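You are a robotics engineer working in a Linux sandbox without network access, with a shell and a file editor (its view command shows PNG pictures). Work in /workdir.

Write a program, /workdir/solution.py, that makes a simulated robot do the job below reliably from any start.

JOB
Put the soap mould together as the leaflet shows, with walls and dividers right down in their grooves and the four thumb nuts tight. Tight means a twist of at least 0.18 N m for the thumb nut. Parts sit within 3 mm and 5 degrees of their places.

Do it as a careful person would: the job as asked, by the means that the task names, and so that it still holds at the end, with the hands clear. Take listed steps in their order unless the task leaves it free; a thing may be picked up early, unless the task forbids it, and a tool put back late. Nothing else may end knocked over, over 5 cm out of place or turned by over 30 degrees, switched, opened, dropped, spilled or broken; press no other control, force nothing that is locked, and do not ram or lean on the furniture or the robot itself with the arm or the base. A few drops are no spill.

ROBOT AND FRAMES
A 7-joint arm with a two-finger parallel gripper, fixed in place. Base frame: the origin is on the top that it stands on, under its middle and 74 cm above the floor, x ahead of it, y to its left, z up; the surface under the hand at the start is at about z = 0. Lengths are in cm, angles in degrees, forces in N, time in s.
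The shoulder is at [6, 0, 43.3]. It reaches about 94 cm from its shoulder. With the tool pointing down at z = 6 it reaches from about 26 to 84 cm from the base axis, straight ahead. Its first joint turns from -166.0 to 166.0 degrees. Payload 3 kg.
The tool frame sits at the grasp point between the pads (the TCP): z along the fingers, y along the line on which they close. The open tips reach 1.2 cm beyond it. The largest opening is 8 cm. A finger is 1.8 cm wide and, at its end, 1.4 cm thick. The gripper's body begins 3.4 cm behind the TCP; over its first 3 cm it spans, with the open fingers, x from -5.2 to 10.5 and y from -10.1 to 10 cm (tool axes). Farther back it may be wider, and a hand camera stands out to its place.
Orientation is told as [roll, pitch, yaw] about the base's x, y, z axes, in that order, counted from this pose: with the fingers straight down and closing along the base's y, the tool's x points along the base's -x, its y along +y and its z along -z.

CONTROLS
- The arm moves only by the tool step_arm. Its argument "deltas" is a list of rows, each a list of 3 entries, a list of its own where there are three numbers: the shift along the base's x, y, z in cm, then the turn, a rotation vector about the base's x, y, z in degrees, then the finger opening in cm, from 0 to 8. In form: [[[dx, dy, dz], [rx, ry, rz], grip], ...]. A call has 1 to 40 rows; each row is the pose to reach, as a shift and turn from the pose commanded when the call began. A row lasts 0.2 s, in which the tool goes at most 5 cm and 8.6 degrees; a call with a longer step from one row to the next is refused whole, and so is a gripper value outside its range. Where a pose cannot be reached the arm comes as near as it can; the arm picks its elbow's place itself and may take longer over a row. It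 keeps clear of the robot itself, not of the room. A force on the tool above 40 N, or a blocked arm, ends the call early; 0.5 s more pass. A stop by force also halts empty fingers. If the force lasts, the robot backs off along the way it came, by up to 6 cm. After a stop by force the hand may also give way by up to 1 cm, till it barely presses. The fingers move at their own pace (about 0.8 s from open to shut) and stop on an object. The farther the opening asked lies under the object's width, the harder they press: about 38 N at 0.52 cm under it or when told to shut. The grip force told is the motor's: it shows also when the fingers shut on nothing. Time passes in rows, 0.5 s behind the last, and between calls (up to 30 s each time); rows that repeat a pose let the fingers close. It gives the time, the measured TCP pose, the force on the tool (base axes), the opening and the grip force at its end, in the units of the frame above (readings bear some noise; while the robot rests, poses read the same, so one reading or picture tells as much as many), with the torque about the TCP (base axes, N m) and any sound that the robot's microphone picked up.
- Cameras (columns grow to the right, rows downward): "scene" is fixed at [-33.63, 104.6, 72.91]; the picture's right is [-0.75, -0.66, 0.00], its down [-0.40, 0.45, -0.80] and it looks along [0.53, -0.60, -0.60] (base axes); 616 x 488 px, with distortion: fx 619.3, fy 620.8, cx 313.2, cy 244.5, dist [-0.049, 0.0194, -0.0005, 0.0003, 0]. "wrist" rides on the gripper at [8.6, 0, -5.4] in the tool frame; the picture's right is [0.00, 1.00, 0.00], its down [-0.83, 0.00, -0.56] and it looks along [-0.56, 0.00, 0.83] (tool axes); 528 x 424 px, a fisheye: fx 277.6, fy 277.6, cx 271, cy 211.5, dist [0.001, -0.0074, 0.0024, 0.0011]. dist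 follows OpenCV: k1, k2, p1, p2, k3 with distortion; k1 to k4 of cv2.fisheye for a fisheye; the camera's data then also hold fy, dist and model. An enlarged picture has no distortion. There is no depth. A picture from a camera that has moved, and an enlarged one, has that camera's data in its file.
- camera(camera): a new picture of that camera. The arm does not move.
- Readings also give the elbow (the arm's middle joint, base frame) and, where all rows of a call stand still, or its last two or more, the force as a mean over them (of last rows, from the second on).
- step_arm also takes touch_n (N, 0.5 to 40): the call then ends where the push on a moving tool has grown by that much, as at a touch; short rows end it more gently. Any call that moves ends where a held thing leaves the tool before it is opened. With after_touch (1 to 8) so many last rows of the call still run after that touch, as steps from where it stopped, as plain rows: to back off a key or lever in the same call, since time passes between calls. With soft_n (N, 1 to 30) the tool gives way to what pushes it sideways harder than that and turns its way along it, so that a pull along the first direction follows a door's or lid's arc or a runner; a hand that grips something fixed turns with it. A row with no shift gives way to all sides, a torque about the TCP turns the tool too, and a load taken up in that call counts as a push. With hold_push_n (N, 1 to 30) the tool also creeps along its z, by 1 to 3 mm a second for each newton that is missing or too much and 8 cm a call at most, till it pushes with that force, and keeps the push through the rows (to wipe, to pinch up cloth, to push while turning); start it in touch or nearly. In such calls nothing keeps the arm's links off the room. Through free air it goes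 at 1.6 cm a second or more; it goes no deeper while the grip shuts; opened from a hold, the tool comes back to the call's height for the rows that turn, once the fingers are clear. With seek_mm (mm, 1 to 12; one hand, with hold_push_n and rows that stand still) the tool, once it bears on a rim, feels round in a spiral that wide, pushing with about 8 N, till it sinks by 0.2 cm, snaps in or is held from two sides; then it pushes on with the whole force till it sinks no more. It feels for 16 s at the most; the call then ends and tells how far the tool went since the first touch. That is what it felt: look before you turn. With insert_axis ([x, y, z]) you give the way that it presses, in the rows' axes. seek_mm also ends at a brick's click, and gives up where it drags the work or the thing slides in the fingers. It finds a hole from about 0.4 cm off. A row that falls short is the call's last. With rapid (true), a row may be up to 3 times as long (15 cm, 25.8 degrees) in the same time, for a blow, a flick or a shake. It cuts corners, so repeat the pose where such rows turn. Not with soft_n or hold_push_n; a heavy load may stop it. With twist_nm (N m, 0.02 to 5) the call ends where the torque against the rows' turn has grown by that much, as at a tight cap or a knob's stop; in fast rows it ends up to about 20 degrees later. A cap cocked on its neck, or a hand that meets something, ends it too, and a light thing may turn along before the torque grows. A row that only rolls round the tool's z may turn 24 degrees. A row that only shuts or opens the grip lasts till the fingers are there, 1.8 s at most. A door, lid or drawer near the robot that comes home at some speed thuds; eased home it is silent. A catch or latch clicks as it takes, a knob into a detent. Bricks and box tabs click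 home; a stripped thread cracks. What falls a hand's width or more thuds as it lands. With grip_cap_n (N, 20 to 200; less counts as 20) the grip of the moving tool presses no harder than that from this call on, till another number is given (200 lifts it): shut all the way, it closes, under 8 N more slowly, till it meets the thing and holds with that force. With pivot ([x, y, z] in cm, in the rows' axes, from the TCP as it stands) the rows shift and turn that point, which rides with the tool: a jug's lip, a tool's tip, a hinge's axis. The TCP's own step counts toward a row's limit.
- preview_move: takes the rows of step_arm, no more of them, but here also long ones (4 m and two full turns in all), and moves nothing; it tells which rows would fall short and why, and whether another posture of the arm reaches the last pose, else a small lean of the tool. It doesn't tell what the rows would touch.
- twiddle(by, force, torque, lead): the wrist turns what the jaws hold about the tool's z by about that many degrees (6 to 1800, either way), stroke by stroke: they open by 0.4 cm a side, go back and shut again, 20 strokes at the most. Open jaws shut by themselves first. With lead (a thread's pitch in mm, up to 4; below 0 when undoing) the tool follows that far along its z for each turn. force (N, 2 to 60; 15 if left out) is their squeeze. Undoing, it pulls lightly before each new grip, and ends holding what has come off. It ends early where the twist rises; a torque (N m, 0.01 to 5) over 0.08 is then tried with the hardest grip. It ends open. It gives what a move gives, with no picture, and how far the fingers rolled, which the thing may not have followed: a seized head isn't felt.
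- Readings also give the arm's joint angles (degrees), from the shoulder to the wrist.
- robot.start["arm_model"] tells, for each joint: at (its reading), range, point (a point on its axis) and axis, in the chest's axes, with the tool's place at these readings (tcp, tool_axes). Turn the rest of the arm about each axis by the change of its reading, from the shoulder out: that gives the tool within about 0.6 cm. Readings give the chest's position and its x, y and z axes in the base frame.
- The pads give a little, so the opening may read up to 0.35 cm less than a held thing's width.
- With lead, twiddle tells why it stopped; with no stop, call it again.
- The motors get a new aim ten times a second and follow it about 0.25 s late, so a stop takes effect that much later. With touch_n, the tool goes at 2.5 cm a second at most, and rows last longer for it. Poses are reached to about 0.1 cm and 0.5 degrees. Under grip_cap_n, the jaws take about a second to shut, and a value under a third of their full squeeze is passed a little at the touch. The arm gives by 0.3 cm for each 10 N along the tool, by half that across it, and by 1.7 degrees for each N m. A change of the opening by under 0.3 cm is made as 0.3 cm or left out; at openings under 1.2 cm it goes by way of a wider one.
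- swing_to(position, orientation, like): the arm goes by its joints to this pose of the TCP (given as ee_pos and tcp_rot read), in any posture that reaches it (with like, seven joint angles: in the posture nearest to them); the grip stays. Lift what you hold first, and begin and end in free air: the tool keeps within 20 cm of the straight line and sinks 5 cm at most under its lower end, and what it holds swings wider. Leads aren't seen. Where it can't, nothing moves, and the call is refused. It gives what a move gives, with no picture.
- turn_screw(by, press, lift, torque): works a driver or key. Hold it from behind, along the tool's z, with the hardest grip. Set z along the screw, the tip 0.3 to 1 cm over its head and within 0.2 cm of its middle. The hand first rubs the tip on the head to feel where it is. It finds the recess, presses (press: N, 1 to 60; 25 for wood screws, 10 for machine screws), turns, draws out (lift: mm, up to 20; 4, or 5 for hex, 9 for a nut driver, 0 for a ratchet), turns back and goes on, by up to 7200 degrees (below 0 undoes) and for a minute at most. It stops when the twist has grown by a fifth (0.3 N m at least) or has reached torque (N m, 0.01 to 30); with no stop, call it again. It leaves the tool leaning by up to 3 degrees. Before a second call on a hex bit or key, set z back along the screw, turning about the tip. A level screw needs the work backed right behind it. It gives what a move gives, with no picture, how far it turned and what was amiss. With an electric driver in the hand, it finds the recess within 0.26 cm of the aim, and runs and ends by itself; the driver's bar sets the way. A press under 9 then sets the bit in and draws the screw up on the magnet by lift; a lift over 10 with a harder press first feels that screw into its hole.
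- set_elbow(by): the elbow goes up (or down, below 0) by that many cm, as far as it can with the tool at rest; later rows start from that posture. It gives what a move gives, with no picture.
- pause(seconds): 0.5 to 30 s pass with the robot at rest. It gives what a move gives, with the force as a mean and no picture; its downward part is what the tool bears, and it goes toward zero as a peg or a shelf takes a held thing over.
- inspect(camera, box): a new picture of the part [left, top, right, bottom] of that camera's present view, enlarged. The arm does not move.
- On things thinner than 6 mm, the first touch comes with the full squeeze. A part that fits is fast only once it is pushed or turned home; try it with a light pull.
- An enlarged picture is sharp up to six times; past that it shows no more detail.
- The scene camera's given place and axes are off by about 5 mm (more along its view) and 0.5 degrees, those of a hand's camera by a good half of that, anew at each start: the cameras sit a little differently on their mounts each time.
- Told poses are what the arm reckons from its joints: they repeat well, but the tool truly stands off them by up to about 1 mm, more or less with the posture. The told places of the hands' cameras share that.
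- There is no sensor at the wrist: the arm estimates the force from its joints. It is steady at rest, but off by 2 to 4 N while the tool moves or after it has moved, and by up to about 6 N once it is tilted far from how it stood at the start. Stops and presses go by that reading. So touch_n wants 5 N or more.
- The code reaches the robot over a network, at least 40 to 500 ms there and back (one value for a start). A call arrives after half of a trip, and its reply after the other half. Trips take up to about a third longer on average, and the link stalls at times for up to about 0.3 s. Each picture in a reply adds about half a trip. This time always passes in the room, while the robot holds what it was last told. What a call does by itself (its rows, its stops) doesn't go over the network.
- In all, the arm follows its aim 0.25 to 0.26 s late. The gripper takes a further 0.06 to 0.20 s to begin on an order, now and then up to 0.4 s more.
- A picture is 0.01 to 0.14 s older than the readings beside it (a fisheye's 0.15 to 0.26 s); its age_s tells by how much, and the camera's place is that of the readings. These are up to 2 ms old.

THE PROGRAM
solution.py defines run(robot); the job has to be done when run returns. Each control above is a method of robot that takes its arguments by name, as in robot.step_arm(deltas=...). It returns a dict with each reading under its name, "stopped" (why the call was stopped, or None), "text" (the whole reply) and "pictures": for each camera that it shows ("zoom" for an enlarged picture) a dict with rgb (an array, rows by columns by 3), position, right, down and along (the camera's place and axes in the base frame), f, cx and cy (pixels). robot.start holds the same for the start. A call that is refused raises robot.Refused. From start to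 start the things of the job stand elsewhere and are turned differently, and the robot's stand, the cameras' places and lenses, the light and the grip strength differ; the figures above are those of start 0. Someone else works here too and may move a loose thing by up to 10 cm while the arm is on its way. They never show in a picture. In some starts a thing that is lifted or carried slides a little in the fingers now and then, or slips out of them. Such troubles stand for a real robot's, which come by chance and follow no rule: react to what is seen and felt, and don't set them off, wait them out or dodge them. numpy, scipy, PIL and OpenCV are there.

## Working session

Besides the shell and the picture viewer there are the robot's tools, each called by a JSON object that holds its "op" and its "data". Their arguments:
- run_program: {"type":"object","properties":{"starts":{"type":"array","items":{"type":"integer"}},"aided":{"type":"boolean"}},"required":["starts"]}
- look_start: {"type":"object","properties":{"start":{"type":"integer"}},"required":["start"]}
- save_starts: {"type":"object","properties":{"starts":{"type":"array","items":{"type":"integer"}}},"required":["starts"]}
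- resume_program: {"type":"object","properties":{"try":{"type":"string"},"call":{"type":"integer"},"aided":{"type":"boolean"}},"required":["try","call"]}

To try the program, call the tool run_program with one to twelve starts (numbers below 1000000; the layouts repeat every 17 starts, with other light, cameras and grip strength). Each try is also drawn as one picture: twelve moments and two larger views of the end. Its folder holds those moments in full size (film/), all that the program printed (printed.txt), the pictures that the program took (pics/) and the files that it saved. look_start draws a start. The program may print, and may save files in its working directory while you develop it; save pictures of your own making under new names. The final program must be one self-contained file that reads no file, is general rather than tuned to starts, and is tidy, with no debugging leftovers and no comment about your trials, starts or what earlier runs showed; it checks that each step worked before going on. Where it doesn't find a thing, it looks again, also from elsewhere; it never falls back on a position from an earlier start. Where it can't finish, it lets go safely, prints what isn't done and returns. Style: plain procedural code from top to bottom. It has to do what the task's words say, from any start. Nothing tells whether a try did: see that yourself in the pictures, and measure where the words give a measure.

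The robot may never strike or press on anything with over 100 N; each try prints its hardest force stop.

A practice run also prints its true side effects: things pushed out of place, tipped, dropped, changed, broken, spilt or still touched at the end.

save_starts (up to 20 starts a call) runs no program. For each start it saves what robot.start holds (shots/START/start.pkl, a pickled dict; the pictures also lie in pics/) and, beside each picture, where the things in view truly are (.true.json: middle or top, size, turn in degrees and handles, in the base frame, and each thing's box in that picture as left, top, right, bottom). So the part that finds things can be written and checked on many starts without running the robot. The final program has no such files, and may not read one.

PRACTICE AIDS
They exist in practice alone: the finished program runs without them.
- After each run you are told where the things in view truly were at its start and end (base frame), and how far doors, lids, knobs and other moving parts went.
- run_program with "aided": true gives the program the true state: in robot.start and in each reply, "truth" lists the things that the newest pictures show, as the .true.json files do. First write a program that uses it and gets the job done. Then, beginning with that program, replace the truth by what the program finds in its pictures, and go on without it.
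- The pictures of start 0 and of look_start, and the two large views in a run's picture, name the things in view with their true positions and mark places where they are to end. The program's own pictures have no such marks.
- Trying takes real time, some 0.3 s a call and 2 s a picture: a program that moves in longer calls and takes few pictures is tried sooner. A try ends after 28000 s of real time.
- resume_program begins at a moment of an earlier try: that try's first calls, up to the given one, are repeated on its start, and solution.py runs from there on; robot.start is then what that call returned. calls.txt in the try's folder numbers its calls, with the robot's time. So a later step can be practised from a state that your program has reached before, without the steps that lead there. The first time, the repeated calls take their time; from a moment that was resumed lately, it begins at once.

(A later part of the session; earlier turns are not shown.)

{"op": "run_program", "data": {"starts": [0,1,2,3,4,5,6,7,8,9,10,11], "aided": true}}

```text
start 0: the program crashed; ended at 426 s after 258 calls; force stops 0; side effects: none; picture: runs/029_start0/film.png
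truly, at the start (base frame, cm): side wall middle [33.5, 60.0, 3.5], turned -180.0 degrees; end wall middle [34.5, 66.0, 3.5], turned -180.0 degrees; clamp bar middle [29.3, 78.0, 1.8], turned -69.0 degrees; side wall middle [33.5, 22.0, 3.5], turned 0.0 degrees; end wall middle [34.5, 16.0, 3.5], turned 0.0 degrees; clamp bar middle [39.0, -2.8, 1.4], turned 19.0 degrees; long divider middle [34.5, 71.5, 3.4], turned 0.0 degrees; short divider middle [34.5, 10.5, 3.4], turned 0.0 degrees; thumb nut middle [12.9, 56.8, 1.2], turned -50.0 degrees; thumb nut middle [9.7, 42.3, 1.2], turned -34.0 degrees; thumb nut middle [10.3, 35.1, 1.2], turned -129.0 degrees; thumb nut middle [9.7, 30.0, 1.2], turned -67.0 degrees; soap mould leaflet middle [59.2, 39.8, 13.3], turned -90.0 degrees; mould base middle [34.5, 41.0, 5.4], turned -90.0 degrees; mould work board middle [31.5, 41.0, 1.2], turned -90.0 degrees
truly, at the end (base frame, cm): side wall middle [33.5, 60.0, 3.5], turned -180.0 degrees; end wall middle [34.5, 66.0, 3.5], turned -180.0 degrees; clamp bar middle [29.3, 78.0, 1.8], turned -69.0 degrees; side wall middle [33.5, 22.0, 3.5], turned 0.0 degrees; end wall middle [34.5, 13.0, 3.0], turned 0.0 degrees; clamp bar middle [39.0, -2.8, 1.4], turned 18.0 degrees; long divider middle [34.5, 71.5, 3.4], turned 0.0 degrees; short divider middle [34.6, 10.3, 3.4], turned 0.0 degrees; thumb nut middle [12.9, 56.8, 1.2], turned -50.0 degrees; thumb nut middle [9.7, 42.3, 1.2], turned -34.0 degrees; thumb nut middle [10.3, 35.1, 1.2], turned -129.0 degrees; thumb nut middle [9.7, 30.0, 1.2], turned -67.0 degrees; mould base middle [34.5, 41.0, 5.4], turned -90.0 degrees; mould work board middle [31.5, 41.0, 1.2], turned -90.0 degrees; soap mould leaflet middle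 [59.2, 39.8, 13.3], turned -90.0 degrees
dropped end wall [([34.5, 13.0, 3.0], 0.0, 90)]
Trying again: the fingers met something on the way to the end wall.
Trying again: the fingers met something on the way to the end wall.
Trying again: the fingers met something on the way to the end wall.
Trying again: the fingers met something on the way to the end wall.
Trying again: the fingers met something on the way to the end wall.
Trying again: the fingers met something on the way to the end wall.
Trying again: the fingers met something on the way to the end wall.
Trying again: the fingers met something on the way to the end wall.
Trying again: the fingers met something on the way to the end wall.
Trying again: the fingers met something on the way to the end wall.
Trying again: the fingers met something on the way to the end wall.
Trying again: the fingers met something on the way to the end wall.
Trying again: the fingers met something on the way to the end wall.
Trying again: the fingers met something on the way to the end wall.
Traceback (most recent call last):
  File "solution.py", line 1956, in run
    fit_one(kind)
    ~~~~~~~^^^^^^
  File "solution.py", line 1846, in fit_one
    advance(kind)
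    ~~~~~~~^^^^^^
  File "solution.py", line 1815, in advance
    pick(part, grasp)
    ~~~~^^^^^^^^^^^^^
  File "solution.py", line 1332, in pick
    go_down(grasp.way, grasp.opening)
    ~~~~~~~^^^^^^^^^^^^^^^^^^^^^^^^^^
  File "solution.py", line 1323, in go_down
    travel(way[0])
    ~~~~~~^^^^^^^^
  File "solution.py", line 367, in travel
    swing(goal)
    ~~~~~^^^^^^
  File "solution.py", line 337, in swing
    if clear_way(way, 0.6 if splits else 1.5) and swung(goal, joints):
                                                  ~~~~~^^^^^^^^^^^^^^
  File "solution.py", line 309, in swung
    S.reading = S.robot.swing_to(position=goal[:3, 3].tolist(), orientation=angles.tolist(),
                ~~~~~~~~~~~~~~~~^^^^^^^^^^^^^^^^^^^^^^^^^^^^^^^^^^^^^^^^^^^^^^^^^^^^^^^^^^^^
  File "solution.py", line 1915, in call
    if S.reading['t']>CAP: raise SystemError('time cap')
                           ^^^^^^^^^^^^^^^^^^^^^^^^^^^^^
SystemError: time cap

start 1: the program ran to its end; ended at 141 s after 69 calls; force stops 0; side effects: mould long is still touched; picture: runs/029_start1/film.png
truly, at the start (base frame, cm): side wall middle [33.5, 50.0, 3.5], turned 180.0 degrees; end wall middle [34.5, 56.0, 3.5], turned 180.0 degrees; clamp bar middle [37.1, 69.4, 1.8], turned 69.0 degrees; side wall middle [33.5, 12.0, 3.5], turned 0.0 degrees; end wall middle [34.5, 6.0, 3.5], turned 0.0 degrees; clamp bar middle [27.5, -8.2, 1.8], turned -46.0 degrees; long divider middle [34.5, 61.5, 3.4], turned 0.0 degrees; short divider middle [34.5, 0.5, 3.4], turned 0.0 degrees; thumb nut middle [13.7, 46.7, 1.2], turned -172.0 degrees; thumb nut middle [10.7, 33.6, 1.2], turned 2.0 degrees; thumb nut middle [14.0, 28.1, 1.2], turned -1.0 degrees; thumb nut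 middle [9.9, 22.3, 1.2], turned -178.0 degrees; mould base middle [34.5, 31.0, 5.4], turned -90.0 degrees; mould work board middle [31.5, 31.0, 1.2], turned -90.0 degrees; soap mould leaflet middle [58.5, 31.0, 13.3], turned -90.0 degrees
truly, at the end (base frame, cm): side wall middle [33.5, 50.0, 3.5], turned -180.0 degrees; end wall middle [34.5, 56.0, 3.5], turned -180.0 degrees; clamp bar middle [37.1, 69.4, 1.8], turned 69.0 degrees; side wall middle [33.5, 12.0, 3.5], turned 0.0 degrees; end wall middle [34.5, 6.0, 3.5], turned 0.0 degrees; clamp bar middle [27.5, -8.2, 1.8], turned -46.0 degrees; long divider middle [15.4, 60.0, 14.9], turned -90.0 degrees; short divider middle [34.5, 0.5, 3.4], turned 0.0 degrees; thumb nut middle [13.7, 46.7, 1.2], turned -172.0 degrees; thumb nut middle [14.0, 28.1, 1.2], turned -1.0 degrees; thumb nut middle [9.9, 22.3, 1.2], turned -178.0 degrees; mould work board middle [31.5, 31.0, 1.2], turned -90.0 degrees; mould base middle [34.5, 31.0, 5.4], turned -90.0 degrees
dropped long divider [([15.4, 59.9, 3.4], -90.0, 0)]
OK picked standing long divider [15.33 59.91 17.12][ -0.   -0.1 -89.7] [([15.4, 60.0, 14.9], -90.0, 0)]

start 2: the program crashed; ended at 435 s after 183 calls; force stops 1, the hardest at 40 N; side effects: none; picture: runs/029_start2/film.png
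truly, at the start (base frame, cm): side wall middle [33.5, 60.0, 3.5], turned -180.0 degrees; end wall middle [34.5, 66.0, 3.5], turned -180.0 degrees; clamp bar middle [29.0, 76.2, 1.8], turned -95.0 degrees; side wall middle [33.5, 22.0, 3.5], turned 0.0 degrees; end wall middle [34.5, 16.0, 3.5], turned 0.0 degrees; clamp bar middle [37.7, -4.5, 0.6], turned -93.0 degrees; long divider middle [34.5, 71.5, 3.4], turned 0.0 degrees; short divider middle [34.5, 10.5, 3.4], turned 0.0 degrees; thumb nut middle [16.9, 48.4, 2.4], turned 0.0 degrees; thumb nut middle [11.6, 46.7, 1.2], turned -133.0 degrees; thumb nut middle [13.8, 39.8, 1.2], turned 68.0 degrees; thumb nut middle [11.1, 27.4, 1.2], turned 51.0 degrees; mould base middle [34.5, 41.0, 5.4], turned -90.0 degrees; mould work board middle [31.5, 41.0, 1.2], turned -90.0 degrees; soap mould leaflet middle [59.2, 44.0, 13.3], turned -89.0 degrees
truly, at the end (base frame, cm): side wall middle [33.5, 60.0, 3.5], turned 180.0 degrees; end wall middle [34.6, 66.1, 3.5], turned 180.0 degrees; clamp bar middle [29.1, 76.2, 1.8], turned -95.0 degrees; side wall middle [33.5, 22.0, 3.5], turned 0.0 degrees; end wall middle [34.5, 16.0, 3.5], turned 0.0 degrees; clamp bar middle [37.7, -4.5, 0.6], turned -93.0 degrees; long divider middle [9.9, 66.8, 0.2], turned -90.0 degrees; short divider middle [34.5, 10.5, 3.4], turned 0.0 degrees; thumb nut middle [16.9, 48.4, 2.4], turned 0.0 degrees; thumb nut middle [11.6, 46.7, 1.2], turned -133.0 degrees; mould work board middle [31.5, 41.0, 1.2], turned -90.0 degrees; mould base middle [34.5, 41.0, 5.4], turned -90.0 degrees
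dropped long divider [([34.5, 69.4, 2.6], -4.0, 90)]
Traceback (most recent call last):
  File "solution.py", line 1956, in run
    fit_one(kind)
    ~~~~~~~^^^^^^
  File "solution.py", line 1846, in fit_one
    advance(kind)
    ~~~~~~~^^^^^^
  File "solution.py", line 1815, in advance
    pick(part, grasp)
    ~~~~^^^^^^^^^^^^^
  File "solution.py", line 1332, in pick
    go_down(grasp.way, grasp.opening)
    ~~~~~~~^^^^^^^^^^^^^^^^^^^^^^^^^^
  File "solution.py", line 1325, in go_down
    if not move(way[1]):
           ~~~~^^^^^^^^
  File "solution.py", line 286, in move
    return run_rows(line(S.aim, goal, stride) + [goal], opening, **options)
  File "solution.py", line 265, in run_rows
    S.reading = S.robot.step_arm(deltas=rows, **options)
                ~~~~~~~~~~~~~~~~^^^^^^^^^^^^^^^^^^^^^^^^
  File "solution.py", line 1915, in call
    if S.reading['t']>CAP: raise SystemError('time cap')
                           ^^^^^^^^^^^^^^^^^^^^^^^^^^^^^
SystemError: time cap

start 3: the program ran to its end; ended at 209 s after 110 calls; force stops 0; side effects: mould short is still touched; picture: runs/029_start3/film.png
truly, at the start (base frame, cm): side wall middle [33.5, 55.0, 3.5], turned -180.0 degrees; end wall middle [34.5, 61.0, 3.5], turned -180.0 degrees; clamp bar middle [31.7, 76.5, 1.7], turned -71.0 degrees; side wall middle [33.5, 17.0, 3.5], turned 0.0 degrees; end wall middle [34.5, 11.0, 3.5], turned 0.0 degrees; clamp bar middle [39.8, -1.4, 1.8], turned -91.0 degrees; long divider middle [34.5, 66.5, 3.4], turned 0.0 degrees; short divider middle [34.5, 5.5, 3.4], turned 0.0 degrees; thumb nut middle [19.0, 43.7, 2.4], turned -21.0 degrees; thumb nut middle [19.0, 39.5, 2.4], turned -90.0 degrees; thumb nut middle [18.1, 34.0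, 2.4], turned 160.0 degrees; thumb nut middle [11.4, 32.2, 1.2], turned -139.0 degrees; mould base middle [34.5, 36.0, 5.4], turned -90.0 degrees; mould work board middle [31.5, 36.0, 1.2], turned -90.0 degrees; soap mould leaflet middle [58.5, 36.0, 13.3], turned -90.0 degrees
truly, at the end (base frame, cm): side wall middle [33.5, 55.0, 3.5], turned -180.0 degrees; end wall middle [34.5, 61.0, 3.5], turned -180.0 degrees; clamp bar middle [31.8, 76.5, 1.7], turned -71.0 degrees; side wall middle [33.5, 17.0, 3.5], turned 0.0 degrees; clamp bar middle [39.8, -1.4, 1.8], turned -91.0 degrees; long divider middle [34.5, 66.5, 3.4], turned 0.0 degrees; short divider middle [14.7, 47.0, 14.9], turned -90.0 degrees; thumb nut middle [19.0, 43.7, 2.4], turned -21.0 degrees; thumb nut middle [19.0, 39.5, 2.4], turned -90.0 degrees; thumb nut middle [18.1, 34.0, 2.4], turned 160.0 degrees; thumb nut middle [11.4, 32.2, 1.2], turned -139.0 degrees; mould work board middle [31.5, 36.0, 1.2], turned -90.0 degrees; mould base middle [34.5, 36.0, 5.4], turned -90.0 degrees
dropped short divider [([33.9, 4.8, 2.6], -16.0, 90)]
OK picked standing short divider [14.67 47.45 17.11][-0. -0. 90.] [([14.7, 47.0, 14.9], -90.0, 0)]

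start 4: the program crashed; ended at 428 s after 204 calls; force stops 3, the hardest at 40 N; side effects: mould short is still touched; picture: runs/029_start4/film.png
truly, at the start (base frame, cm): side wall middle [33.5, 55.0, 3.5], turned -180.0 degrees; end wall middle [34.5, 61.0, 3.5], turned -180.0 degrees; clamp bar middle [32.9, 75.4, 1.8], turned -115.0 degrees; side wall middle [33.5, 17.0, 3.5], turned 0.0 degrees; end wall middle [34.5, 11.0, 3.5], turned 0.0 degrees; clamp bar middle [34.4, -5.2, 1.3], turned -90.0 degrees; long divider middle [34.5, 66.5, 3.4], turned 0.0 degrees; short divider middle [34.5, 5.5, 3.4], turned 0.0 degrees; thumb nut middle [12.7, 48.1, 1.2], turned 57.0 degrees; thumb nut middle [21.8, 42.0, 2.4], turned -63.0 degrees; thumb nut middle [12.0, 34.0, 1.2], turned -110.0 degrees; thumb nut middle [19.0, 25.5, 2.4], turned -90.0 degrees; soap mould leaflet middle [58.7, 36.8, 13.3], turned -90.0 degrees; mould base middle [34.5, 36.0, 5.4], turned -90.0 degrees; mould work board middle [31.5, 36.0, 1.2], turned -90.0 degrees
truly, at the end (base frame, cm): side wall middle [33.5, 55.0, 3.5], turned -180.0 degrees; end wall middle [34.5, 61.0, 3.5], turned -180.0 degrees; clamp bar middle [32.9, 75.4, 1.8], turned -115.0 degrees; side wall middle [33.5, 17.0, 3.5], turned 0.0 degrees; end wall middle [34.5, 11.0, 3.5], turned 0.0 degrees; clamp bar middle [34.4, -5.3, 1.2], turned -90.0 degrees; long divider middle [34.5, 66.5, 3.4], turned 0.0 degrees; short divider middle [46.4, 1.2, 2.9], turned 25.0 degrees; thumb nut middle [12.7, 48.1, 1.2], turned 57.0 degrees; thumb nut middle [21.8, 42.0, 2.4], turned -63.0 degrees; thumb nut middle [12.0, 34.0, 1.2], turned -110.0 degrees; thumb nut middle [19.0, 25.5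, 2.4], turned -90.0 degrees; soap mould leaflet middle [58.7, 36.8, 13.3], turned -90.0 degrees; mould base middle [34.5, 36.0, 5.4], turned -90.0 degrees; mould work board middle [31.5, 36.0, 1.2], turned -90.0 degrees
dropped short divider [([40.5, 2.9, 2.1], 11.0, 72)]
Trying again: the fingers did not get the short divider.
Traceback (most recent call last):
  File "solution.py", line 1956, in run
    fit_one(kind)
    ~~~~~~~^^^^^^
  File "solution.py", line 1846, in fit_one
    advance(kind)
    ~~~~~~~^^^^^^
  File "solution.py", line 1815, in advance
    pick(part, grasp)
    ~~~~^^^^^^^^^^^^^
  File "solution.py", line 1341, in pick
    rise()
    ~~~~^^
  File "solution.py", line 355, in rise
    if step[2, 3] > S.aim[2, 3] + 0.1 and not move(step, stride=1.5):
                                              ~~~~^^^^^^^^^^^^^^^^^^
  File "solution.py", line 286, in move
    return run_rows(line(S.aim, goal, stride) + [goal], opening, **options)
  File "solution.py", line 265, in run_rows
    S.reading = S.robot.step_arm(deltas=rows, **options)
                ~~~~~~~~~~~~~~~~^^^^^^^^^^^^^^^^^^^^^^^^
  File "solution.py", line 1915, in call
    if S.reading['t']>CAP: raise SystemError('time cap')
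                           ^^^^^^^^^^^^^^^^^^^^^^^^^^^^^
SystemError: time cap

start 5: the program ran to its end; ended at 298 s after 147 calls; force stops 0; side effects: mould short is still touched; picture: runs/029_start5/film.png
truly, at the start (base frame, cm): side wall middle [33.5, 60.0, 3.5], turned -180.0 degrees; end wall middle [34.5, 66.0, 3.5], turned -180.0 degrees; clamp bar middle [36.5, 77.5, 1.8], turned -90.0 degrees; side wall middle [33.5, 22.0, 3.5], turned 0.0 degrees; end wall middle [34.5, 16.0, 3.5], turned 0.0 degrees; clamp bar middle [36.2, -0.5, 1.4], turned -104.0 degrees; long divider middle [34.5, 71.5, 3.4], turned 0.0 degrees; short divider middle [34.5, 10.5, 3.4], turned 0.0 degrees; thumb nut middle [16.5, 53.6, 2.4], turned -174.0 degrees; thumb nut middle [21.6, 49.9, 2.4], turned 174.0 degrees; thumb nut middle [13.6, 33.0, 1.2], turned -152.0 degrees; thumb nut middle [11.8, 26.7, 1.2], turned -175.0 degrees; mould work board middle [31.5, 41.0, 1.2], turned -90.0 degrees; mould base middle [34.5, 41.0, 5.4], turned -90.0 degrees
truly, at the end (base frame, cm): side wall middle [33.5, 60.0, 3.5], turned -180.0 degrees; end wall middle [34.5, 66.0, 3.5], turned -180.0 degrees; clamp bar middle [36.5, 77.5, 1.8], turned -90.0 degrees; side wall middle [33.5, 22.0, 3.5], turned 0.0 degrees; end wall middle [34.5, 16.0, 3.5], turned 0.0 degrees; clamp bar middle [36.2, -0.5, 1.4], turned -104.0 degrees; long divider middle [34.5, 71.5, 3.4], turned 0.0 degrees; short divider middle [14.9, 48.0, 14.9], turned -90.0 degrees; thumb nut middle [16.5, 53.6, 2.4], turned -174.0 degrees; thumb nut middle [21.6, 49.9, 2.4], turned 174.0 degrees; thumb nut middle [13.6, 33.0, 1.2], turned -152.0 degrees; mould work board middle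 [31.5, 41.0, 1.2], turned -90.0 degrees; mould base middle [34.5, 41.0, 5.4], turned -90.0 degrees; soap mould leaflet middle [58.5, 41.0, 13.3], turned -90.0 degrees
dropped short divider [([34.2, 6.4, 1.4], -2.0, 90)]
OK picked standing short divider [14.86 48.12 17.12][-0.   0.2 90.2] [([14.9, 48.0, 14.9], -90.0, 0)]

start 6: the program ran to its end; ended at 198 s after 113 calls; force stops 0; side effects: mould side1 is still touched; picture: runs/029_start6/film.png
truly, at the start (base frame, cm): side wall middle [20.0, 33.5, 3.5], turned -90.0 degrees; end wall middle [14.0, 34.5, 3.5], turned -90.0 degrees; clamp bar middle [0.2, 40.2, 1.8], turned 28.0 degrees; side wall middle [58.0, 33.5, 3.5], turned 90.0 degrees; end wall middle [64.0, 34.5, 3.5], turned 90.0 degrees; clamp bar middle [82.0, 33.1, 1.5], turned -65.0 degrees; long divider middle [8.5, 34.5, 3.4], turned 90.0 degrees; short divider middle [69.5, 34.5, 3.4], turned 90.0 degrees; thumb nut middle [31.8, 10.4, 1.2], turned -114.0 degrees; thumb nut middle [34.8, 16.1, 2.4], turned -14.0 degrees; thumb nut middle [42.4, 15.2, 2.4], turned 111.0 degrees; thumb nut middle [46.9, 13.2, 1.3], turned 1.0 degrees; soap mould leaflet middle [39.0, 58.5, 13.3], turned 0.0 degrees; mould base middle [39.0, 34.5, 5.4], turned 0.0 degrees; mould work board middle [39.0, 31.5, 1.2], turned 0.0 degrees
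truly, at the end (base frame, cm): side wall middle [20.0, 33.5, 3.5], turned -90.0 degrees; end wall middle [14.0, 34.5, 3.5], turned -90.0 degrees; clamp bar middle [0.2, 40.2, 1.8], turned 28.0 degrees; side wall middle [56.7, 31.8, 14.7], turned 90.0 degrees; end wall middle [64.0, 34.5, 3.5], turned 90.0 degrees; clamp bar middle [82.0, 33.1, 1.5], turned -65.0 degrees; long divider middle [8.5, 34.5, 3.4], turned 90.0 degrees; short divider middle [69.5, 34.5, 3.4], turned 90.0 degrees; thumb nut middle [31.8, 10.4, 1.2], turned -114.0 degrees; thumb nut middle [34.8, 16.1, 2.4], turned -14.0 degrees; thumb nut middle [42.4, 15.2, 2.4], turned 111.0 degrees; thumb nut middle [46.9, 13.2, 1.3], turned 1.0 degrees; mould base middle [39.0, 34.5, 5.4], turned 0.0 degrees; mould work board middle [39.0, 31.5, 1.2], turned 0.0 degrees; soap mould leaflet middle [39.0, 58.5, 13.3], turned 0.0 degrees
dropped side wall [([56.8, 31.4, 3.5], 90.0, 0)]
OK picked standing side wall [56.79 31.97 16.95][ 0.   0.1 89.7] [([56.7, 31.8, 14.7], 90.0, 0)]

start 7: the program crashed; ended at 424 s after 224 calls; force stops 0; side effects: none; picture: runs/029_start7/film.png
truly, at the start (base frame, cm): side wall middle [33.5, 60.0, 3.5], turned 180.0 degrees; end wall middle [34.5, 66.0, 3.5], turned 180.0 degrees; clamp bar middle [36.5, 77.5, 1.8], turned -90.0 degrees; side wall middle [33.5, 22.0, 3.5], turned 0.0 degrees; end wall middle [34.5, 16.0, 3.5], turned 0.0 degrees; clamp bar middle [37.9, 0.1, 1.5], turned -81.0 degrees; long divider middle [34.5, 71.5, 3.4], turned 0.0 degrees; short divider middle [34.5, 10.5, 3.4], turned 0.0 degrees; thumb nut middle [17.7, 55.6, 2.4], turned -10.0 degrees; thumb nut middle [9.6, 47.8, 1.2], turned -87.0 degrees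; thumb nut middle [15.5, 38.1, 2.4], turned 10.0 degrees; thumb nut middle [12.7, 30.5, 1.2], turned -77.0 degrees
truly, at the end (base frame, cm): side wall middle [33.5, 60.0, 3.5], turned 180.0 degrees; end wall middle [34.5, 66.0, 3.5], turned 180.0 degrees; clamp bar middle [36.5, 77.5, 1.8], turned -90.0 degrees; side wall middle [12.8, 66.0, 1.0], turned 90.0 degrees; end wall middle [34.5, 16.0, 3.5], turned 0.0 degrees; clamp bar middle [37.9, 0.1, 1.5], turned -81.0 degrees; long divider middle [34.5, 71.5, 3.4], turned 0.0 degrees; short divider middle [34.5, 10.5, 3.4], turned 0.0 degrees; thumb nut middle [17.7, 55.6, 2.4], turned -10.0 degrees; thumb nut middle [9.6, 47.8, 1.2], turned -87.0 degrees; thumb nut middle [15.5, 38.1, 2.4], turned 10.0 degrees; mould work board middle [31.5, 41.0, 1.2], turned -90.0 degrees; mould base middle [34.5, 41.0, 5.4], turned -90.0 degrees
dropped side wall [([32.8, 19.3, 2.8], 0.0, 71)]
Trying again: the side wall has slipped out of the fingers.
Traceback (most recent call last):
  File "solution.py", line 1956, in run
    fit_one(kind)
    ~~~~~~~^^^^^^
  File "solution.py", line 1846, in fit_one
    advance(kind)
    ~~~~~~~^^^^^^
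  File "solution.py", line 1817, in advance
    stand_up(part)
    ~~~~~~~~^^^^^^
  File "solution.py", line 1546, in stand_up
    run_rows([tipper(kind, spot @ pose([0, beyond - (0.33 if angle < 50 else 0.1), 0]), yaw, angle)
    ~~~~~~~~^^^^^^^^^^^^^^^^^^^^^^^^^^^^^^^^^^^^^^^^^^^^^^^^^^^^^^^^^^^^^^^^^^^^^^^^^^^^^^^^^^^^^^^
  File "solution.py", line 265, in run_rows
    S.reading = S.robot.step_arm(deltas=rows, **options)
                ~~~~~~~~~~~~~~~~^^^^^^^^^^^^^^^^^^^^^^^^
  File "solution.py", line 1915, in call
    if S.reading['t']>CAP: raise SystemError('time cap')
                           ^^^^^^^^^^^^^^^^^^^^^^^^^^^^^
SystemError: time cap

start 8: the program crashed; ended at 434 s after 237 calls; force stops 0; side effects: none; picture: runs/029_start8/film.png
truly, at the start (base frame, cm): side wall middle [33.5, 55.0, 3.5], turned 180.0 degrees; end wall middle [34.5, 61.0, 3.5], turned 180.0 degrees; clamp bar middle [39.0, 76.9, 1.7], turned -4.0 degrees; side wall middle [33.5, 17.0, 3.5], turned 0.0 degrees; end wall middle [34.5, 11.0, 3.5], turned 0.0 degrees; clamp bar middle [31.7, -9.8, 0.6], turned -111.0 degrees; long divider middle [34.5, 66.5, 3.4], turned 0.0 degrees; short divider middle [34.5, 5.5, 3.4], turned 0.0 degrees; thumb nut middle [21.7, 43.5, 2.4], turned -134.0 degrees; thumb nut middle [13.2, 37.3, 1.2], turned 27.0 degrees; thumb nut middle [9.0, 30.2, 1.2], turned 142.0 degrees; thumb nut middle [14.0, 25.6, 1.2], turned 157.0 degrees; mould work board middle [31.5, 36.0, 1.2], turned -90.0 degrees; mould base middle [34.5, 36.0, 5.4], turned -90.0 degrees
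truly, at the end (base frame, cm): side wall middle [33.5, 55.0, 3.5], turned 180.0 degrees; end wall middle [34.6, 65.0, 3.3], turned -180.0 degrees; clamp bar middle [39.0, 76.9, 1.7], turned -4.0 degrees; side wall middle [33.5, 17.0, 3.5], turned 0.0 degrees; end wall middle [34.5, 11.0, 3.5], turned 0.0 degrees; clamp bar middle [31.7, -9.8, 0.6], turned -111.0 degrees; long divider middle [34.5, 66.7, 3.4], turned 0.0 degrees; short divider middle [34.5, 5.5, 3.4], turned 0.0 degrees; thumb nut middle [21.7, 43.5, 2.4], turned -134.0 degrees; thumb nut middle [13.2, 37.3, 1.2], turned 27.0 degrees; thumb nut middle [9.0, 30.2, 1.2], turned 142.0 degrees; thumb nut middle [14.0, 25.6, 1.2], turned 157.0 degrees; mould base middle [34.5, 36.0, 5.4], turned -90.0 degrees; mould work board middle [31.5, 36.0, 1.2], turned -90.0 degrees; soap mould leaflet middle [59.0, 37.4, 13.3], turned -90.0 degrees
dropped end wall [([34.6, 65.0, 3.3], -180.0, 35)]
Trying again: no end wall is to be found.
Trying again: no end wall is to be found.
Trying again: no end wall is to be found.
Traceback (most recent call last):
  File "solution.py", line 1956, in run
    fit_one(kind)
    ~~~~~~~^^^^^^
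  File "solution.py", line 1846, in fit_one
    advance(kind)
    ~~~~~~~^^^^^^
  File "solution.py", line 1798, in advance
    part = locate(kind)
  File "solution.py", line 1129, in locate
    search(kinds, [near] + sorted(SEARCH_PLACES, key=lambda place: np.linalg.norm(place - near)))
    ~~~~~~^^^^^^^^^^^^^^^^^^^^^^^^^^^^^^^^^^^^^^^^^^^^^^^^^^^^^^^^^^^^^^^^^^^^^^^^^^^^^^^^^^^^^^^
  File "solution.py", line 918, in search
    note_parts([look()], kinds)
                ~~~~^^
  File "solution.py", line 402, in look
    S.robot.pause(seconds=0.5)
    ~~~~~~~~~~~~~^^^^^^^^^^^^^
  File "solution.py", line 1915, in call
    if S.reading['t']>CAP: raise SystemError('time cap')
                           ^^^^^^^^^^^^^^^^^^^^^^^^^^^^^
SystemError: time cap

start 9: the program ran to its end; ended at 241 s after 118 calls; force stops 0; side effects: mould long is still touched; picture: runs/029_start9/film.png
truly, at the start (base frame, cm): side wall middle [33.5, 60.0, 3.5], turned -180.0 degrees; end wall middle [34.5, 66.0, 3.5], turned -180.0 degrees; clamp bar middle [36.5, 77.5, 1.8], turned -90.0 degrees; side wall middle [33.5, 22.0, 3.5], turned 0.0 degrees; end wall middle [34.5, 16.0, 3.5], turned 0.0 degrees; clamp bar middle [36.1, -5.0, 1.3], turned -6.0 degrees; long divider middle [34.5, 71.5, 3.4], turned 0.0 degrees; short divider middle [34.5, 10.5, 3.4], turned 0.0 degrees; thumb nut middle [18.2, 46.9, 2.4], turned -20.0 degrees; thumb nut middle [13.7, 42.5, 1.2], turned 5.0 degrees; thumb nut middle [14.1, 32.6, 1.2], turned 54.0 degrees; thumb nut middle [19.0, 30.5, 2.4], turned -90.0 degrees; soap mould leaflet middle [59.2, 42.9, 13.3], turned -89.0 degrees; mould base middle [34.5, 41.0, 5.4], turned -90.0 degrees; mould work board middle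 [31.5, 41.0, 1.2], turned -90.0 degrees
truly, at the end (base frame, cm): side wall middle [33.5, 60.0, 3.5], turned -180.0 degrees; end wall middle [34.5, 66.0, 3.5], turned -180.0 degrees; clamp bar middle [36.5, 77.5, 1.8], turned -90.0 degrees; side wall middle [33.5, 22.0, 3.5], turned 0.0 degrees; end wall middle [34.5, 16.0, 3.5], turned 0.0 degrees; clamp bar middle [36.1, -5.0, 1.3], turned -6.0 degrees; long divider middle [14.8, 58.1, 14.9], turned 90.0 degrees; short divider middle [34.5, 10.5, 3.4], turned 0.0 degrees; thumb nut middle [18.2, 46.9, 2.4], turned -20.0 degrees; thumb nut middle [13.7, 42.5, 1.2], turned 5.0 degrees; mould work board middle [31.5, 41.0, 1.2], turned -90.0 degrees; mould base middle [34.5, 41.0, 5.4], turned -90.0 degrees
dropped long divider [([15.6, 60.7, 1.4], -85.0, 90)]
OK picked standing long divider [14.85 58.68 17.09][-0.  0. 90.] [([14.8, 58.1, 14.9], 90.0, 0)]

start 10: the program crashed; ended at 12 s after 22 calls; force stops 0; side effects: none; picture: runs/029_start10/film.png
truly, at the start (base frame, cm): side wall middle [33.5, 55.0, 3.5], turned -180.0 degrees; end wall middle [34.5, 61.0, 3.5], turned -180.0 degrees; clamp bar middle [34.0, 75.3, 1.8], turned -106.0 degrees; side wall middle [33.5, 17.0, 3.5], turned 0.0 degrees; end wall middle [34.5, 11.0, 3.5], turned 0.0 degrees; clamp bar middle [33.2, -6.5, 1.5], turned -16.0 degrees; long divider middle [34.5, 66.5, 3.4], turned 0.0 degrees; short divider middle [34.5, 5.5, 3.4], turned 0.0 degrees; thumb nut middle [11.0, 44.9, 1.2], turned 6.0 degrees; thumb nut middle [15.9, 37.1, 2.4], turned -89.0 degrees; thumb nut middle [10.6, 34.3, 1.2], turned -113.0 degrees; thumb nut middle [13.7, 28.4, 1.2], turned 89.0 degrees; mould base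 middle [34.5, 36.0, 5.4], turned -90.0 degrees; mould work board middle [31.5, 36.0, 1.2], turned -90.0 degrees; soap mould leaflet middle [58.5, 36.0, 13.3], turned -90.0 degrees
truly, at the end (base frame, cm): side wall middle [33.5, 55.0, 3.5], turned -180.0 degrees; end wall middle [34.5, 61.0, 3.5], turned -180.0 degrees; clamp bar middle [34.0, 75.3, 1.8], turned -106.0 degrees; side wall middle [33.5, 17.0, 3.5], turned 0.0 degrees; end wall middle [34.5, 11.0, 3.5], turned 0.0 degrees; clamp bar middle [33.2, -6.5, 1.5], turned -16.0 degrees; long divider middle [34.5, 66.5, 3.4], turned 0.0 degrees; short divider middle [34.5, 5.5, 3.4], turned 0.0 degrees; thumb nut middle [11.0, 44.9, 1.2], turned 6.0 degrees; thumb nut middle [15.9, 37.1, 2.4], turned -89.0 degrees; thumb nut middle [10.6, 34.3, 1.2], turned -113.0 degrees; thumb nut middle [13.7, 28.4, 1.2], turned 89.0 degrees
Traceback (most recent call last):
  File "solution.py", line 1942, in run
    S.truth=None; r=Spy(robot); prepare(r); survey()
                                            ~~~~~~^^
  File "solution.py", line 782, in survey
    frame, views = spot_base()
                   ~~~~~~~~~^^
  File "solution.py", line 771, in spot_base
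    go_to_lookout(guess[:3, 3], LOOKOUT_Z, heading(guess[:, 1]), 0.4)
    ~~~~~~~~~~~~~^^^^^^^^^^^^^^^^^^^^^^^^^^^^^^^^^^^^^^^^^^^^^^^^^^^^
  File "solution.py", line 445, in go_to_lookout
    raise Trouble("there is no place to look from")
<run_path>.Trouble: there is no place to look from

start 11: the program crashed; ended at 424 s after 208 calls; force stops 0; side effects: mould long is still touched; picture: runs/029_start11/film.png
truly, at the start (base frame, cm): side wall middle [33.5, 55.0, 3.5], turned -180.0 degrees; end wall middle [34.5, 61.0, 3.5], turned -180.0 degrees; clamp bar middle [28.0, 76.2, 1.8], turned -134.0 degrees; side wall middle [33.5, 17.0, 3.5], turned 0.0 degrees; end wall middle [34.5, 11.0, 3.5], turned 0.0 degrees; clamp bar middle [37.3, -9.3, 1.3], turned -35.0 degrees; long divider middle [34.5, 66.5, 3.4], turned 0.0 degrees; short divider middle [34.5, 5.5, 3.4], turned 0.0 degrees; thumb nut middle [16.1, 53.2, 2.4], turned 93.0 degrees; thumb nut middle [17.2, 40.1, 2.4], turned -33.0 degrees; thumb nut middle [12.1, 27.9, 1.2], turned 139.0 degrees; thumb nut middle [19.0, 25.5, 2.4], turned -90.0 degrees
truly, at the end (base frame, cm): side wall middle [33.5, 55.0, 3.5], turned -180.0 degrees; end wall middle [34.5, 60.8, 3.5], turned -180.0 degrees; clamp bar middle [28.0, 76.2, 1.8], turned -134.0 degrees; side wall middle [33.5, 17.0, 3.5], turned 0.0 degrees; end wall middle [34.5, 11.0, 3.5], turned 0.0 degrees; clamp bar middle [37.3, -9.3, 1.3], turned -35.0 degrees; long divider middle [34.5, 63.4, 2.3], turned 0.0 degrees; short divider middle [34.5, 5.5, 3.4], turned 0.0 degrees; thumb nut middle [16.1, 53.2, 2.4], turned 93.0 degrees; thumb nut middle [17.2, 40.1, 2.4], turned -33.0 degrees; thumb nut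 middle [12.1, 27.9, 1.2], turned 139.0 degrees; thumb nut middle [19.0, 25.5, 2.4], turned -90.0 degrees; mould base middle [34.5, 36.0, 5.4], turned -90.0 degrees; mould work board middle [31.5, 36.0, 1.2], turned -90.0 degrees; soap mould leaflet middle [59.0, 33.8, 13.3], turned -91.0 degrees
dropped long divider [([34.5, 63.4, 2.3], 0.0, 63)]
Traceback (most recent call last):
  File "solution.py", line 1956, in run
    fit_one(kind)
    ~~~~~~~^^^^^^
  File "solution.py", line 1846, in fit_one
    advance(kind)
    ~~~~~~~^^^^^^
  File "solution.py", line 1807, in advance
    drag(part)
    ~~~~^^^^^^
  File "solution.py", line 1584, in drag
    rise()
    ~~~~^^
  File "solution.py", line 355, in rise
    if step[2, 3] > S.aim[2, 3] + 0.1 and not move(step, stride=1.5):
                                              ~~~~^^^^^^^^^^^^^^^^^^
  File "solution.py", line 286, in move
    return run_rows(line(S.aim, goal, stride) + [goal], opening, **options)
  File "solution.py", line 265, in run_rows
    S.reading = S.robot.step_arm(deltas=rows, **options)
                ~~~~~~~~~~~~~~~~^^^^^^^^^^^^^^^^^^^^^^^^
  File "solution.py", line 1915, in call
    if S.reading['t']>CAP: raise SystemError('time cap')
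                           ^^^^^^^^^^^^^^^^^^^^^^^^^^^^^
SystemError: time cap
```

```bash
cd /workdir; cat runs/029_start10/trace.txt | cut -c1-330; cat runs/029_start10/calls.txt | cut -c1-200 | head -30; for s in 2 3 4 5 7 9 11; do echo == $s; awk '/dropped/{f=1} f' runs/029_start$s/trace.txt | grep -v "confirm\|gripped" | cut -c1-170 | head -32; done
```

```text
1 #0 refused [24.6  35.58 34.  ][180.   0. 180.] [-24.52  23.86  31.77][180.   0.  14.] [142. -17.  -0. 156.  -0.  41. -52.] [59.1, -17.8, 3.4, 152.5, 1.4, 45.2, 61.3]
6 #0 refused [ 0.04 29.72 34.89][-180.     0.1  -83. ] [-24.52  23.86  31.77][180.   0.  14.] [142. -17.  -0. 156.  -0.  41. -52.] [99.3, -39.4, 2.4, 167.7, 1.8, 51.7, 3.1]
6 #0 refused [ 0.04 29.72 34.89][-180.     0.1  -83. ] [-12.24  26.79  35.33][179.9   0.  -34.5] [124. -35.  -0. 164.   0.  51. -21.] [99.3, -39.4, 2.4, 167.7, 1.8, 51.7, 3.1]
6 #0 refused [ 0.04 29.72 34.89][-180.     0.1  -83. ] [-6.1  28.26 37.11][180.    0.  -58.7] [113. -41.  -0. 165.   0.  56.  -8.] [99.3, -39.4, 2.4, 167.7, 1.8, 51.7, 3.1]
8 #0 refused [-6.1  28.26 37.11][180.    0.  -58.7] [-12.24  26.79  35.33][179.9   0.  -34.5] [124. -35.  -0. 164.   0.  51. -21.] [126.6, -41.9, -14.2, 164.9, -11.4, 56.6, 0.8]
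10 #0 refused [-8.83 27.59 36.3 ][-179.8    0.   -48. ] [-27.1   22.61  24.97][180.   0.  -1.] [146.  -5.  -0. 156.  -0.  29. -33.] [143.3, -42.3, -26.6, 164.3, -21.4, 56.8, 3.0]
10 #0 refused [-8.83 27.59 36.3 ][-179.8    0.   -48. ] [-17.96  25.1   32.64][-178.    -0.3  -24.7] [134. -27.   1. 163.  -3.  43. -19.] [143.3, -42.3, -26.6, 164.3, -21.4, 56.8, 3.0]
10 #0 refused [-8.83 27.59 36.3 ][-179.8    0.   -48. ] [-13.4   26.35  36.47][-178.     0.2  -36.5] [127. -36.   1. 163.  -2.  52. -15.] [143.3, -42.3, -26.6, 164.3, -21.4, 56.8, 3.0]
10 #0 refused [-8.83 27.59 36.3 ][-179.8    0.   -48. ] [-11.11  26.97  38.38][-178.6    0.5  -42.4] [123. -40.   0. 163.  -1.  56. -14.] [143.3, -42.3, -26.6, 164.3, -21.4, 56.8, 3.0]
11 #0 refused [-8.81 27.59 36.31][-179.9    0.   -48.1] [-30.59  27.51  31.77][180.   0. 104.] [ 143.   -6.   -0.  144.   -0.   42. -141.] [143.2, -42.4, -26.7, 164.3, -21.4, 56.7, 3.1]
11 #0 refused [-8.81 27.59 36.31][-179.9    0.   -48.1] [-19.7   27.55  36.04][-178.7   -2.5   26.7] [133. -25.   1. 156.  -3.  49. -71.] [143.2, -42.4, -26.7, 164.3, -21.4, 56.7, 3.1]
11 #0 refused [-8.81 27.59 36.31][-179.9    0.   -48.1] [-14.25  27.57  38.18][-177.5   -1.1  -11.5] [127. -34.   1. 159.  -3.  54. -40.] [143.2, -42.4, -26.7, 164.3, -21.4, 56.7, 3.1]
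11 #0 refused [-8.81 27.59 36.31][-179.9    0.   -48.1] [-11.53  27.58  39.24][-177.9    0.1  -30.2] [123. -39.   1. 161.  -2.  57. -26.] [143.2, -42.4, -26.7, 164.3, -21.4, 56.7, 3.1]
1 1.4 s step_arm
2 2.4 s pause
3 2.5 s camera
4 3.1 s camera
5 6.1 s swing_to
6 8.5 s step_arm
7 10.0 s step_arm
8 11.2 s step_arm
9 12.5 s step_arm
== 2
102 #12 PRINT dropped long divider [([34.5, 69.4, 2.6], -4.0, 90)]
106 #13 located long divider [34.65 71.3   5.61][-0.  -0.  -4.4] 0.44 measure_standing
125 #17 located long divider [34.56 69.44  2.79][  1.4  -0.1 175.8] 0.88 measure_fallen
125 #17 plan ('[7.51 0.   1.  ][180.   0.  -0.]', False)
169 #19 laid [10.53 62.12  0.37][ 0.1  0.  90.2]
198 #19 pushed -0.80 [-4.8, -0.2, 6.3]
215 #21 located long divider [10.21 66.44  0.29][-2.7  0.1 91. ] 0.52 measure_fallen
226 #23 located long divider [10.13 71.06  0.35][ 0.3 -0.1 90.9] 0.96 measure_fallen
226 #23 plan ('[ 0. -0.  1.][-180.    0. -180.]', False)
261 #25 laid [10.52 64.16  0.38][-0.  -0.1 90. ]
284 #25 pushed 0.04 [-1.4, -0.3, -0.1]
293 #25 tipped [-2.7, -0.5, 0.6]
302 #26 located long divider [14.52 63.83  4.4 ][-0.   0.  86.9] 0.40 measure_standing
317 #29 located long divider [12.7  64.09  1.1 ][-22.7  -0.2  90.2] 0.63 measure_fallen
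330 #31 located long divider [12.74 64.16  0.37][-6.4  0.1 90. ] 0.87 measure_fallen
330 #31 plan None
330 #31 drag [12.74 64.16  1.57][180.   0. 180.] [-2.83  2.83  0.  ]
353 #31 STOP step_arm stopped in row 4: the force on the tool passed its limit at 40 N (the readings are from after the stop); the c [12.18, 64.79, 1.64]
369 #33 located long divider [12.29 64.23  1.3 ][-31.5   0.   90.1] 0.69 measure_fallen
381 #35 located long divider [12.52 64.17  0.47][-6.8 -0.2 90. ] 0.90 measure_fallen
381 #35 plan None
381 #35 drag [12.52 64.17  1.67][180.   0. 180.] [-2.83  2.83  0.  ]
421 #37 located long divider [ 9.9  66.86  0.33][-0.2 -0.1 90.2] 0.99 measure_fallen
421 #37 plan ('[0. 0. 1.][-180.    0. -180.]', False)
== 3
97 #12 PRINT dropped short divider [([33.9, 4.8, 2.6], -16.0, 90)]
101 #13 located short divider [34.35  8.62  5.61][ 0.  -0.   0.1] 0.56 measure_standing
109 #14 located short divider [34.23  9.91  5.6 ][-0.   0.   0.3] 0.45 measure_standing
122 #17 located short divider [33.84  5.01  2.89][ -4.5  -0.6 -16.2] 0.88 measure_fallen
122 #17 plan ('[1.61 0.   0.36][180.   0.   0.]', False)
152 #19 laid [10.39 47.12  0.9 ][ -0.    0.  -89.9]
173 #19 pushed 0.04 [-3.2, 0.8, 0.4]
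182 #19 tipped [-1.9, 0.4, 0.3]
190 #20 located short divider [14.69 47.19  4.39][ 0.  0. 90.] 0.87 measure_standing
190 #20 seated? [-19.7   11.07  -3.21][-0.   0.  89.9]
190 #20 plan ('[ 1.7  0.  -1.6][-180.    0. -180.]', True)
207 #23 PRINT OK picked standing short divider [14.67 47.45 17.11][-0. -0. 90.] [([14.7, 47.0, 14.9], -90.0, 0)]
== 4
98 #12 PRINT dropped short divider [([40.5, 2.9, 2.1], 11.0, 72)]
102 #13 located short divider [40.42  1.29  5.6 ][-0.  -0.   3.5] 0.22 measure_standing
114 #16 located short divider [40.51  2.76  2.43][ -24.1   -0.5 -168.9] 0.85 measure_fallen
114 #16 plan None
114 #16 drag [40.51  2.76  3.63][180.   0. 180.] [4. 0. 0.]
145 #18 located short divider [39.7   1.83  1.84][  -6.7    2.8 -164.4] 0.47 measure_fallen
158 #20 located short divider [39.76  1.81  1.68][ 0.1 -1.8 13.8] 0.46 measure_fallen
172 #23 located short divider [33.5   0.29  1.81][   6.4    0.4 -166.3] 0.82 measure_fallen
172 #23 plan None
172 #23 drag [33.5   0.29  3.01][180.   0. 180.] [4.83 1.29 0.  ]
207 #25 located short divider [37.98  1.42  1.75][  -7.2   -0.2 -166.3] 0.89 measure_fallen
207 #25 plan None
207 #25 drag [37.98  1.42  2.95][180.   0. 180.] [4. 0. 0.]
225 #25 STOP step_arm stopped in row 5: the force on the tool passed its limit at 40 N (the readings are from after the stop); the c [39.33, 1.46, 2.8]
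235 #27 located short divider [38.69  1.35  1.84][  -8.1   -0.1 -165.7] 0.91 measure_fallen
235 #27 plan None
235 #27 drag [38.69  1.35  3.04][180.   0. 180.] [7. 0. 0.]
254 #27 STOP step_arm stopped in row 6: the force on the tool passed its limit at 40 N (the readings are from after the stop); the c [40.11, 1.36, 2.82]
264 #29 located short divider [42.83  2.15  1.96][ 9.1 -0.6 14.3] 0.45 measure_fallen
282 #32 located short divider [39.57  1.28  1.71][  -7.     0.4 -165.7] 0.88 measure_fallen
282 #32 plan None
282 #32 drag [39.57  1.28  2.91][180.   0. 180.] [ 3.86 -1.04  0.  ]
303 #32 STOP step_arm stopped in row 3: the force on the tool passed its limit at 40 N (the readings are from after the stop); the c [39.96, 1.24, 2.81]
313 #34 located short divider [39.79  1.31  1.72][  -6.7   -0.1 -165.8] 0.90 measure_fallen
313 #34 plan None
313 #34 drag [39.79  1.31  2.92][180.   0. 180.] [ 3.86 -1.04  0.  ]
343 #36 located short divider [43.38  0.38  1.77][  -7.6   -0.3 -165.9] 0.86 measure_fallen
343 #36 plan ('[-4.81  0.    1.1 ][-180.   12. -180.]', False)
370 #37 PRINT Trying again: the fingers did not get the short divider.
380 #39 located short divider [42.7   2.21  1.64][   5.7    0.1 -155.9] 0.92 measure_fallen
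380 #39 plan None
380 #39 drag [42.7   2.21  2.84][-180.    0. -120.] [ 3.86 -1.04  0.  ]
== 5
91 #12 PRINT dropped short divider [([34.2, 6.4, 1.4], -2.0, 90)]
95 #13 located short divider [35.46 10.59  5.6 ][-0.   0.   0.4] 0.43 measure_standing
114 #16 located short divider [34.29  6.3   1.53][ 2.8  0.2 -1.8] 0.94 measure_fallen
114 #16 plan None
114 #16 drag [34.29  6.3   2.73][-180.    0. -120.] [ 5.8  -1.55  0.  ]
146 #18 located short divider [39.54  5.14  1.63][-5.5  0.3 -1.7] 0.88 measure_fallen
146 #18 plan None
146 #18 drag [39.54  5.14  2.83][-180.    0. -120.] [3.46 2.   0.  ]
175 #20 located short divider [42.74  7.12  1.63][-5.6  0.4 -1.7] 0.86 measure_fallen
175 #20 plan None
175 #20 drag [42.74  7.12  2.83][-180.    0. -120.] [ 6.76 -1.81  0.  ]
208 #22 located short divider [49.3   5.22  1.39][-1.6  9.7 -1.9] 0.92 measure_fallen
208 #22 plan ('[0.   0.   0.36][-180.    0. -180.]', False)
239 #24 laid [10.5  47.97  0.9 ][  0.   -0.  -89.9]
264 #24 pushed 0.09 [-3.5, 0.6, 1.0]
272 #24 tipped [-3.0, 0.5, -0.5]
281 #25 located short divider [14.83 48.08  4.39][-0.   0.  90.2] 0.98 measure_standing
281 #25 seated? [19.66 -7.1  -3.2 ][  0.    0.  -89.9]
281 #25 plan ('[ 1.7  0.  -1.6][-180.    0. -180.]', True)
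297 #28 PRINT OK picked standing short divider [14.86 48.12 17.12][-0.   0.2 90.2] [([14.9, 48.0, 14.9], -90.0, 0)]
== 7
90 #12 PRINT dropped side wall [([32.8, 19.3, 2.8], 0.0, 71)]
94 #13 located side wall [34.15 23.52  5.7 ][  -0.    -0.  -178.4] 0.24 measure_standing
108 #16 located side wall [45.72 46.35  2.  ][24.6  0.  90.3] 0.72 measure_fallen
108 #16 plan None
108 #16 drag [45.72 46.35  3.2 ][180.   0. 180.] [-0. -4.  0.]
139 #18 located side wall [45.65 44.53  1.97][22.5 -1.5 91. ] 0.66 measure_fallen
150 #20 located side wall [45.54 44.59  0.85][-10.5   1.8  90.5] 0.61 measure_fallen
176 #25 located side wall [45.73 38.16  1.63][-12.   -3.3  89.4] 0.64 measure_fallen
186 #27 located side wall [45.73 40.99  1.84][22.2 -1.8 90.9] 0.68 measure_fallen
211 #32 located side wall [45.61 36.7   2.13][22.5 -1.3 90.8] 0.62 measure_fallen
222 #34 located side wall [45.53 36.41  1.  ][-6.7  2.  90.5] 0.57 measure_fallen
245 #39 located side wall [32.61 19.62  3.79][-18.5  -0.    0.5] 0.97 measure_fallen
245 #39 plan ('[-10.8    0.     0.12][180.   0.  -0.]', False)
279 #41 laid [10.29 66.02  1.82][ 0.2 -0.1 90. ]
305 #41 pushed -0.02 [-2.1, 1.0, -1.0]
313 #41 tipped [-1.7, 0.4, -1.0]
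322 #42 located side wall [13.68 65.98  4.5 ][ 0. -0. 90.] 0.46 measure_standing
329 #43 located side wall [13.68 65.73  4.5 ][-0. -0. 90.] 0.45 measure_standing
342 #46 located side wall [12.59 65.89  1.94][-0.2 -0.2 90. ] 0.95 measure_fallen
342 #46 plan ('[0.  0.  0.6][180.   0. 180.]', False)
364 #48 STOP step_arm stopped in row 2: the held thing left the tool; the commanded pose is now the measured one [10.29, 65.95, 15.46]
365 #48 PRINT Trying again: the side wall has slipped out of the fingers.
371 #50 located side wall [10.26 66.02  1.91][ 0.2  0.2 89.7] 0.94 measure_fallen
371 #50 plan ('[0.   0.   0.12][180.   0. 180.]', False)
401 #52 laid [10.3  65.95  1.9 ][ 0.1  0.1 90.1]
424 #52 pushed -0.03 [-2.0, 1.9, -0.4]
== 9
128 #16 PRINT dropped long divider [([15.6, 60.7, 1.4], -85.0, 90)]
132 #17 located long divider [17.72 59.59  5.6 ][ -0.    0.  -85.2] 0.43 measure_standing
145 #20 located long divider [15.6  60.73  1.72][  6.6  -0.1 -85.2] 0.90 measure_fallen
145 #20 plan ('[-2.51  0.    0.52][180.   0. 180.]', False)
180 #22 laid [10.53 57.97  0.65][-0. -0. 90.]
202 #22 pushed 0.12 [-0.1, -0.5, 0.1]
211 #22 tipped [-0.2, -0.7, -0.5]
220 #23 located long divider [14.83 58.09  4.39][-0. -0. 90.] 1.00 measure_standing
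220 #23 seated? [17.12 19.71 -3.21][ 0. -0.  0.]
220 #23 plan ('[-1.   0.  -1.6][-180.    0. -180.]', True)
239 #26 PRINT OK picked standing long divider [14.85 58.68 17.09][-0.  0. 90.] [([14.8, 58.1, 14.9], 90.0, 0)]
== 11
93 #12 PRINT dropped long divider [([34.5, 63.4, 2.3], 0.0, 63)]
96 #13 located long divider [34.59 66.13  5.6 ][-0.   0.   3.3] 0.24 measure_standing
107 #16 located long divider [34.52 63.51  2.44][  27.9    0.  -180. ] 0.97 measure_fallen
107 #16 plan None
107 #16 drag [34.52 63.51  3.64][ 180.    0. -100.] [-2.  0.  0.]
134 #18 located long divider [34.51 63.5   2.49][  28.3   -0.1 -179.9] 0.97 measure_fallen
134 #18 plan None
134 #18 drag [34.51 63.5   3.69][ 180.    0. -100.] [-2.  0.  0.]
162 #20 located long divider [34.52 63.52  2.48][ 28.5  -0.  180. ] 0.98 measure_fallen
162 #20 plan None
162 #20 drag [34.52 63.52  3.68][ 180.    0. -100.] [-2.  0.  0.]
190 #22 located long divider [34.55 63.51  2.46][  28.3   -0.1 -179.9] 0.97 measure_fallen
190 #22 plan None
190 #22 drag [34.55 63.51  3.66][ 180.    0. -100.] [-2.  0.  0.]
219 #24 located long divider [34.54 63.49  2.49][  27.9   -0.1 -180. ] 0.97 measure_fallen
219 #24 plan None
219 #24 drag [34.54 63.49  3.69][ 180.    0. -100.] [-2.  0.  0.]
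245 #26 located long divider [34.53 63.5   2.48][  28.5   -0.  -180. ] 0.97 measure_fallen
245 #26 plan None
245 #26 drag [34.53 63.5   3.68][ 180.    0. -100.] [-2.  0.  0.]
271 #28 located long divider [34.55 63.51  2.44][  28.5   -0.1 -179.9] 0.99 measure_fallen
271 #28 plan None
271 #28 drag [34.55 63.51  3.64][ 180.    0. -100.] [-2.  0.  0.]
296 #30 located long divider [34.55 63.51  2.46][  28.5   -0.  -179.9] 0.99 measure_fallen
296 #30 plan None
296 #30 drag [34.55 63.51  3.66][ 180.    0. -100.] [-2.  0.  0.]
324 #32 located long divider [34.55 63.5   2.44][ 28.6   0.  180. ] 0.99 measure_fallen
324 #32 plan None
324 #32 drag [34.55 63.5   3.64][ 180.    0. -100.] [-2.  0.  0.]
351 #34 located long divider [34.57 63.52  2.46][  28.3   -0.1 -180. ] 0.97 measure_fallen
351 #34 plan None
351 #34 drag [34.57 63.52  3.66][ 180.    0. -100.] [-2.  0.  0.]
```

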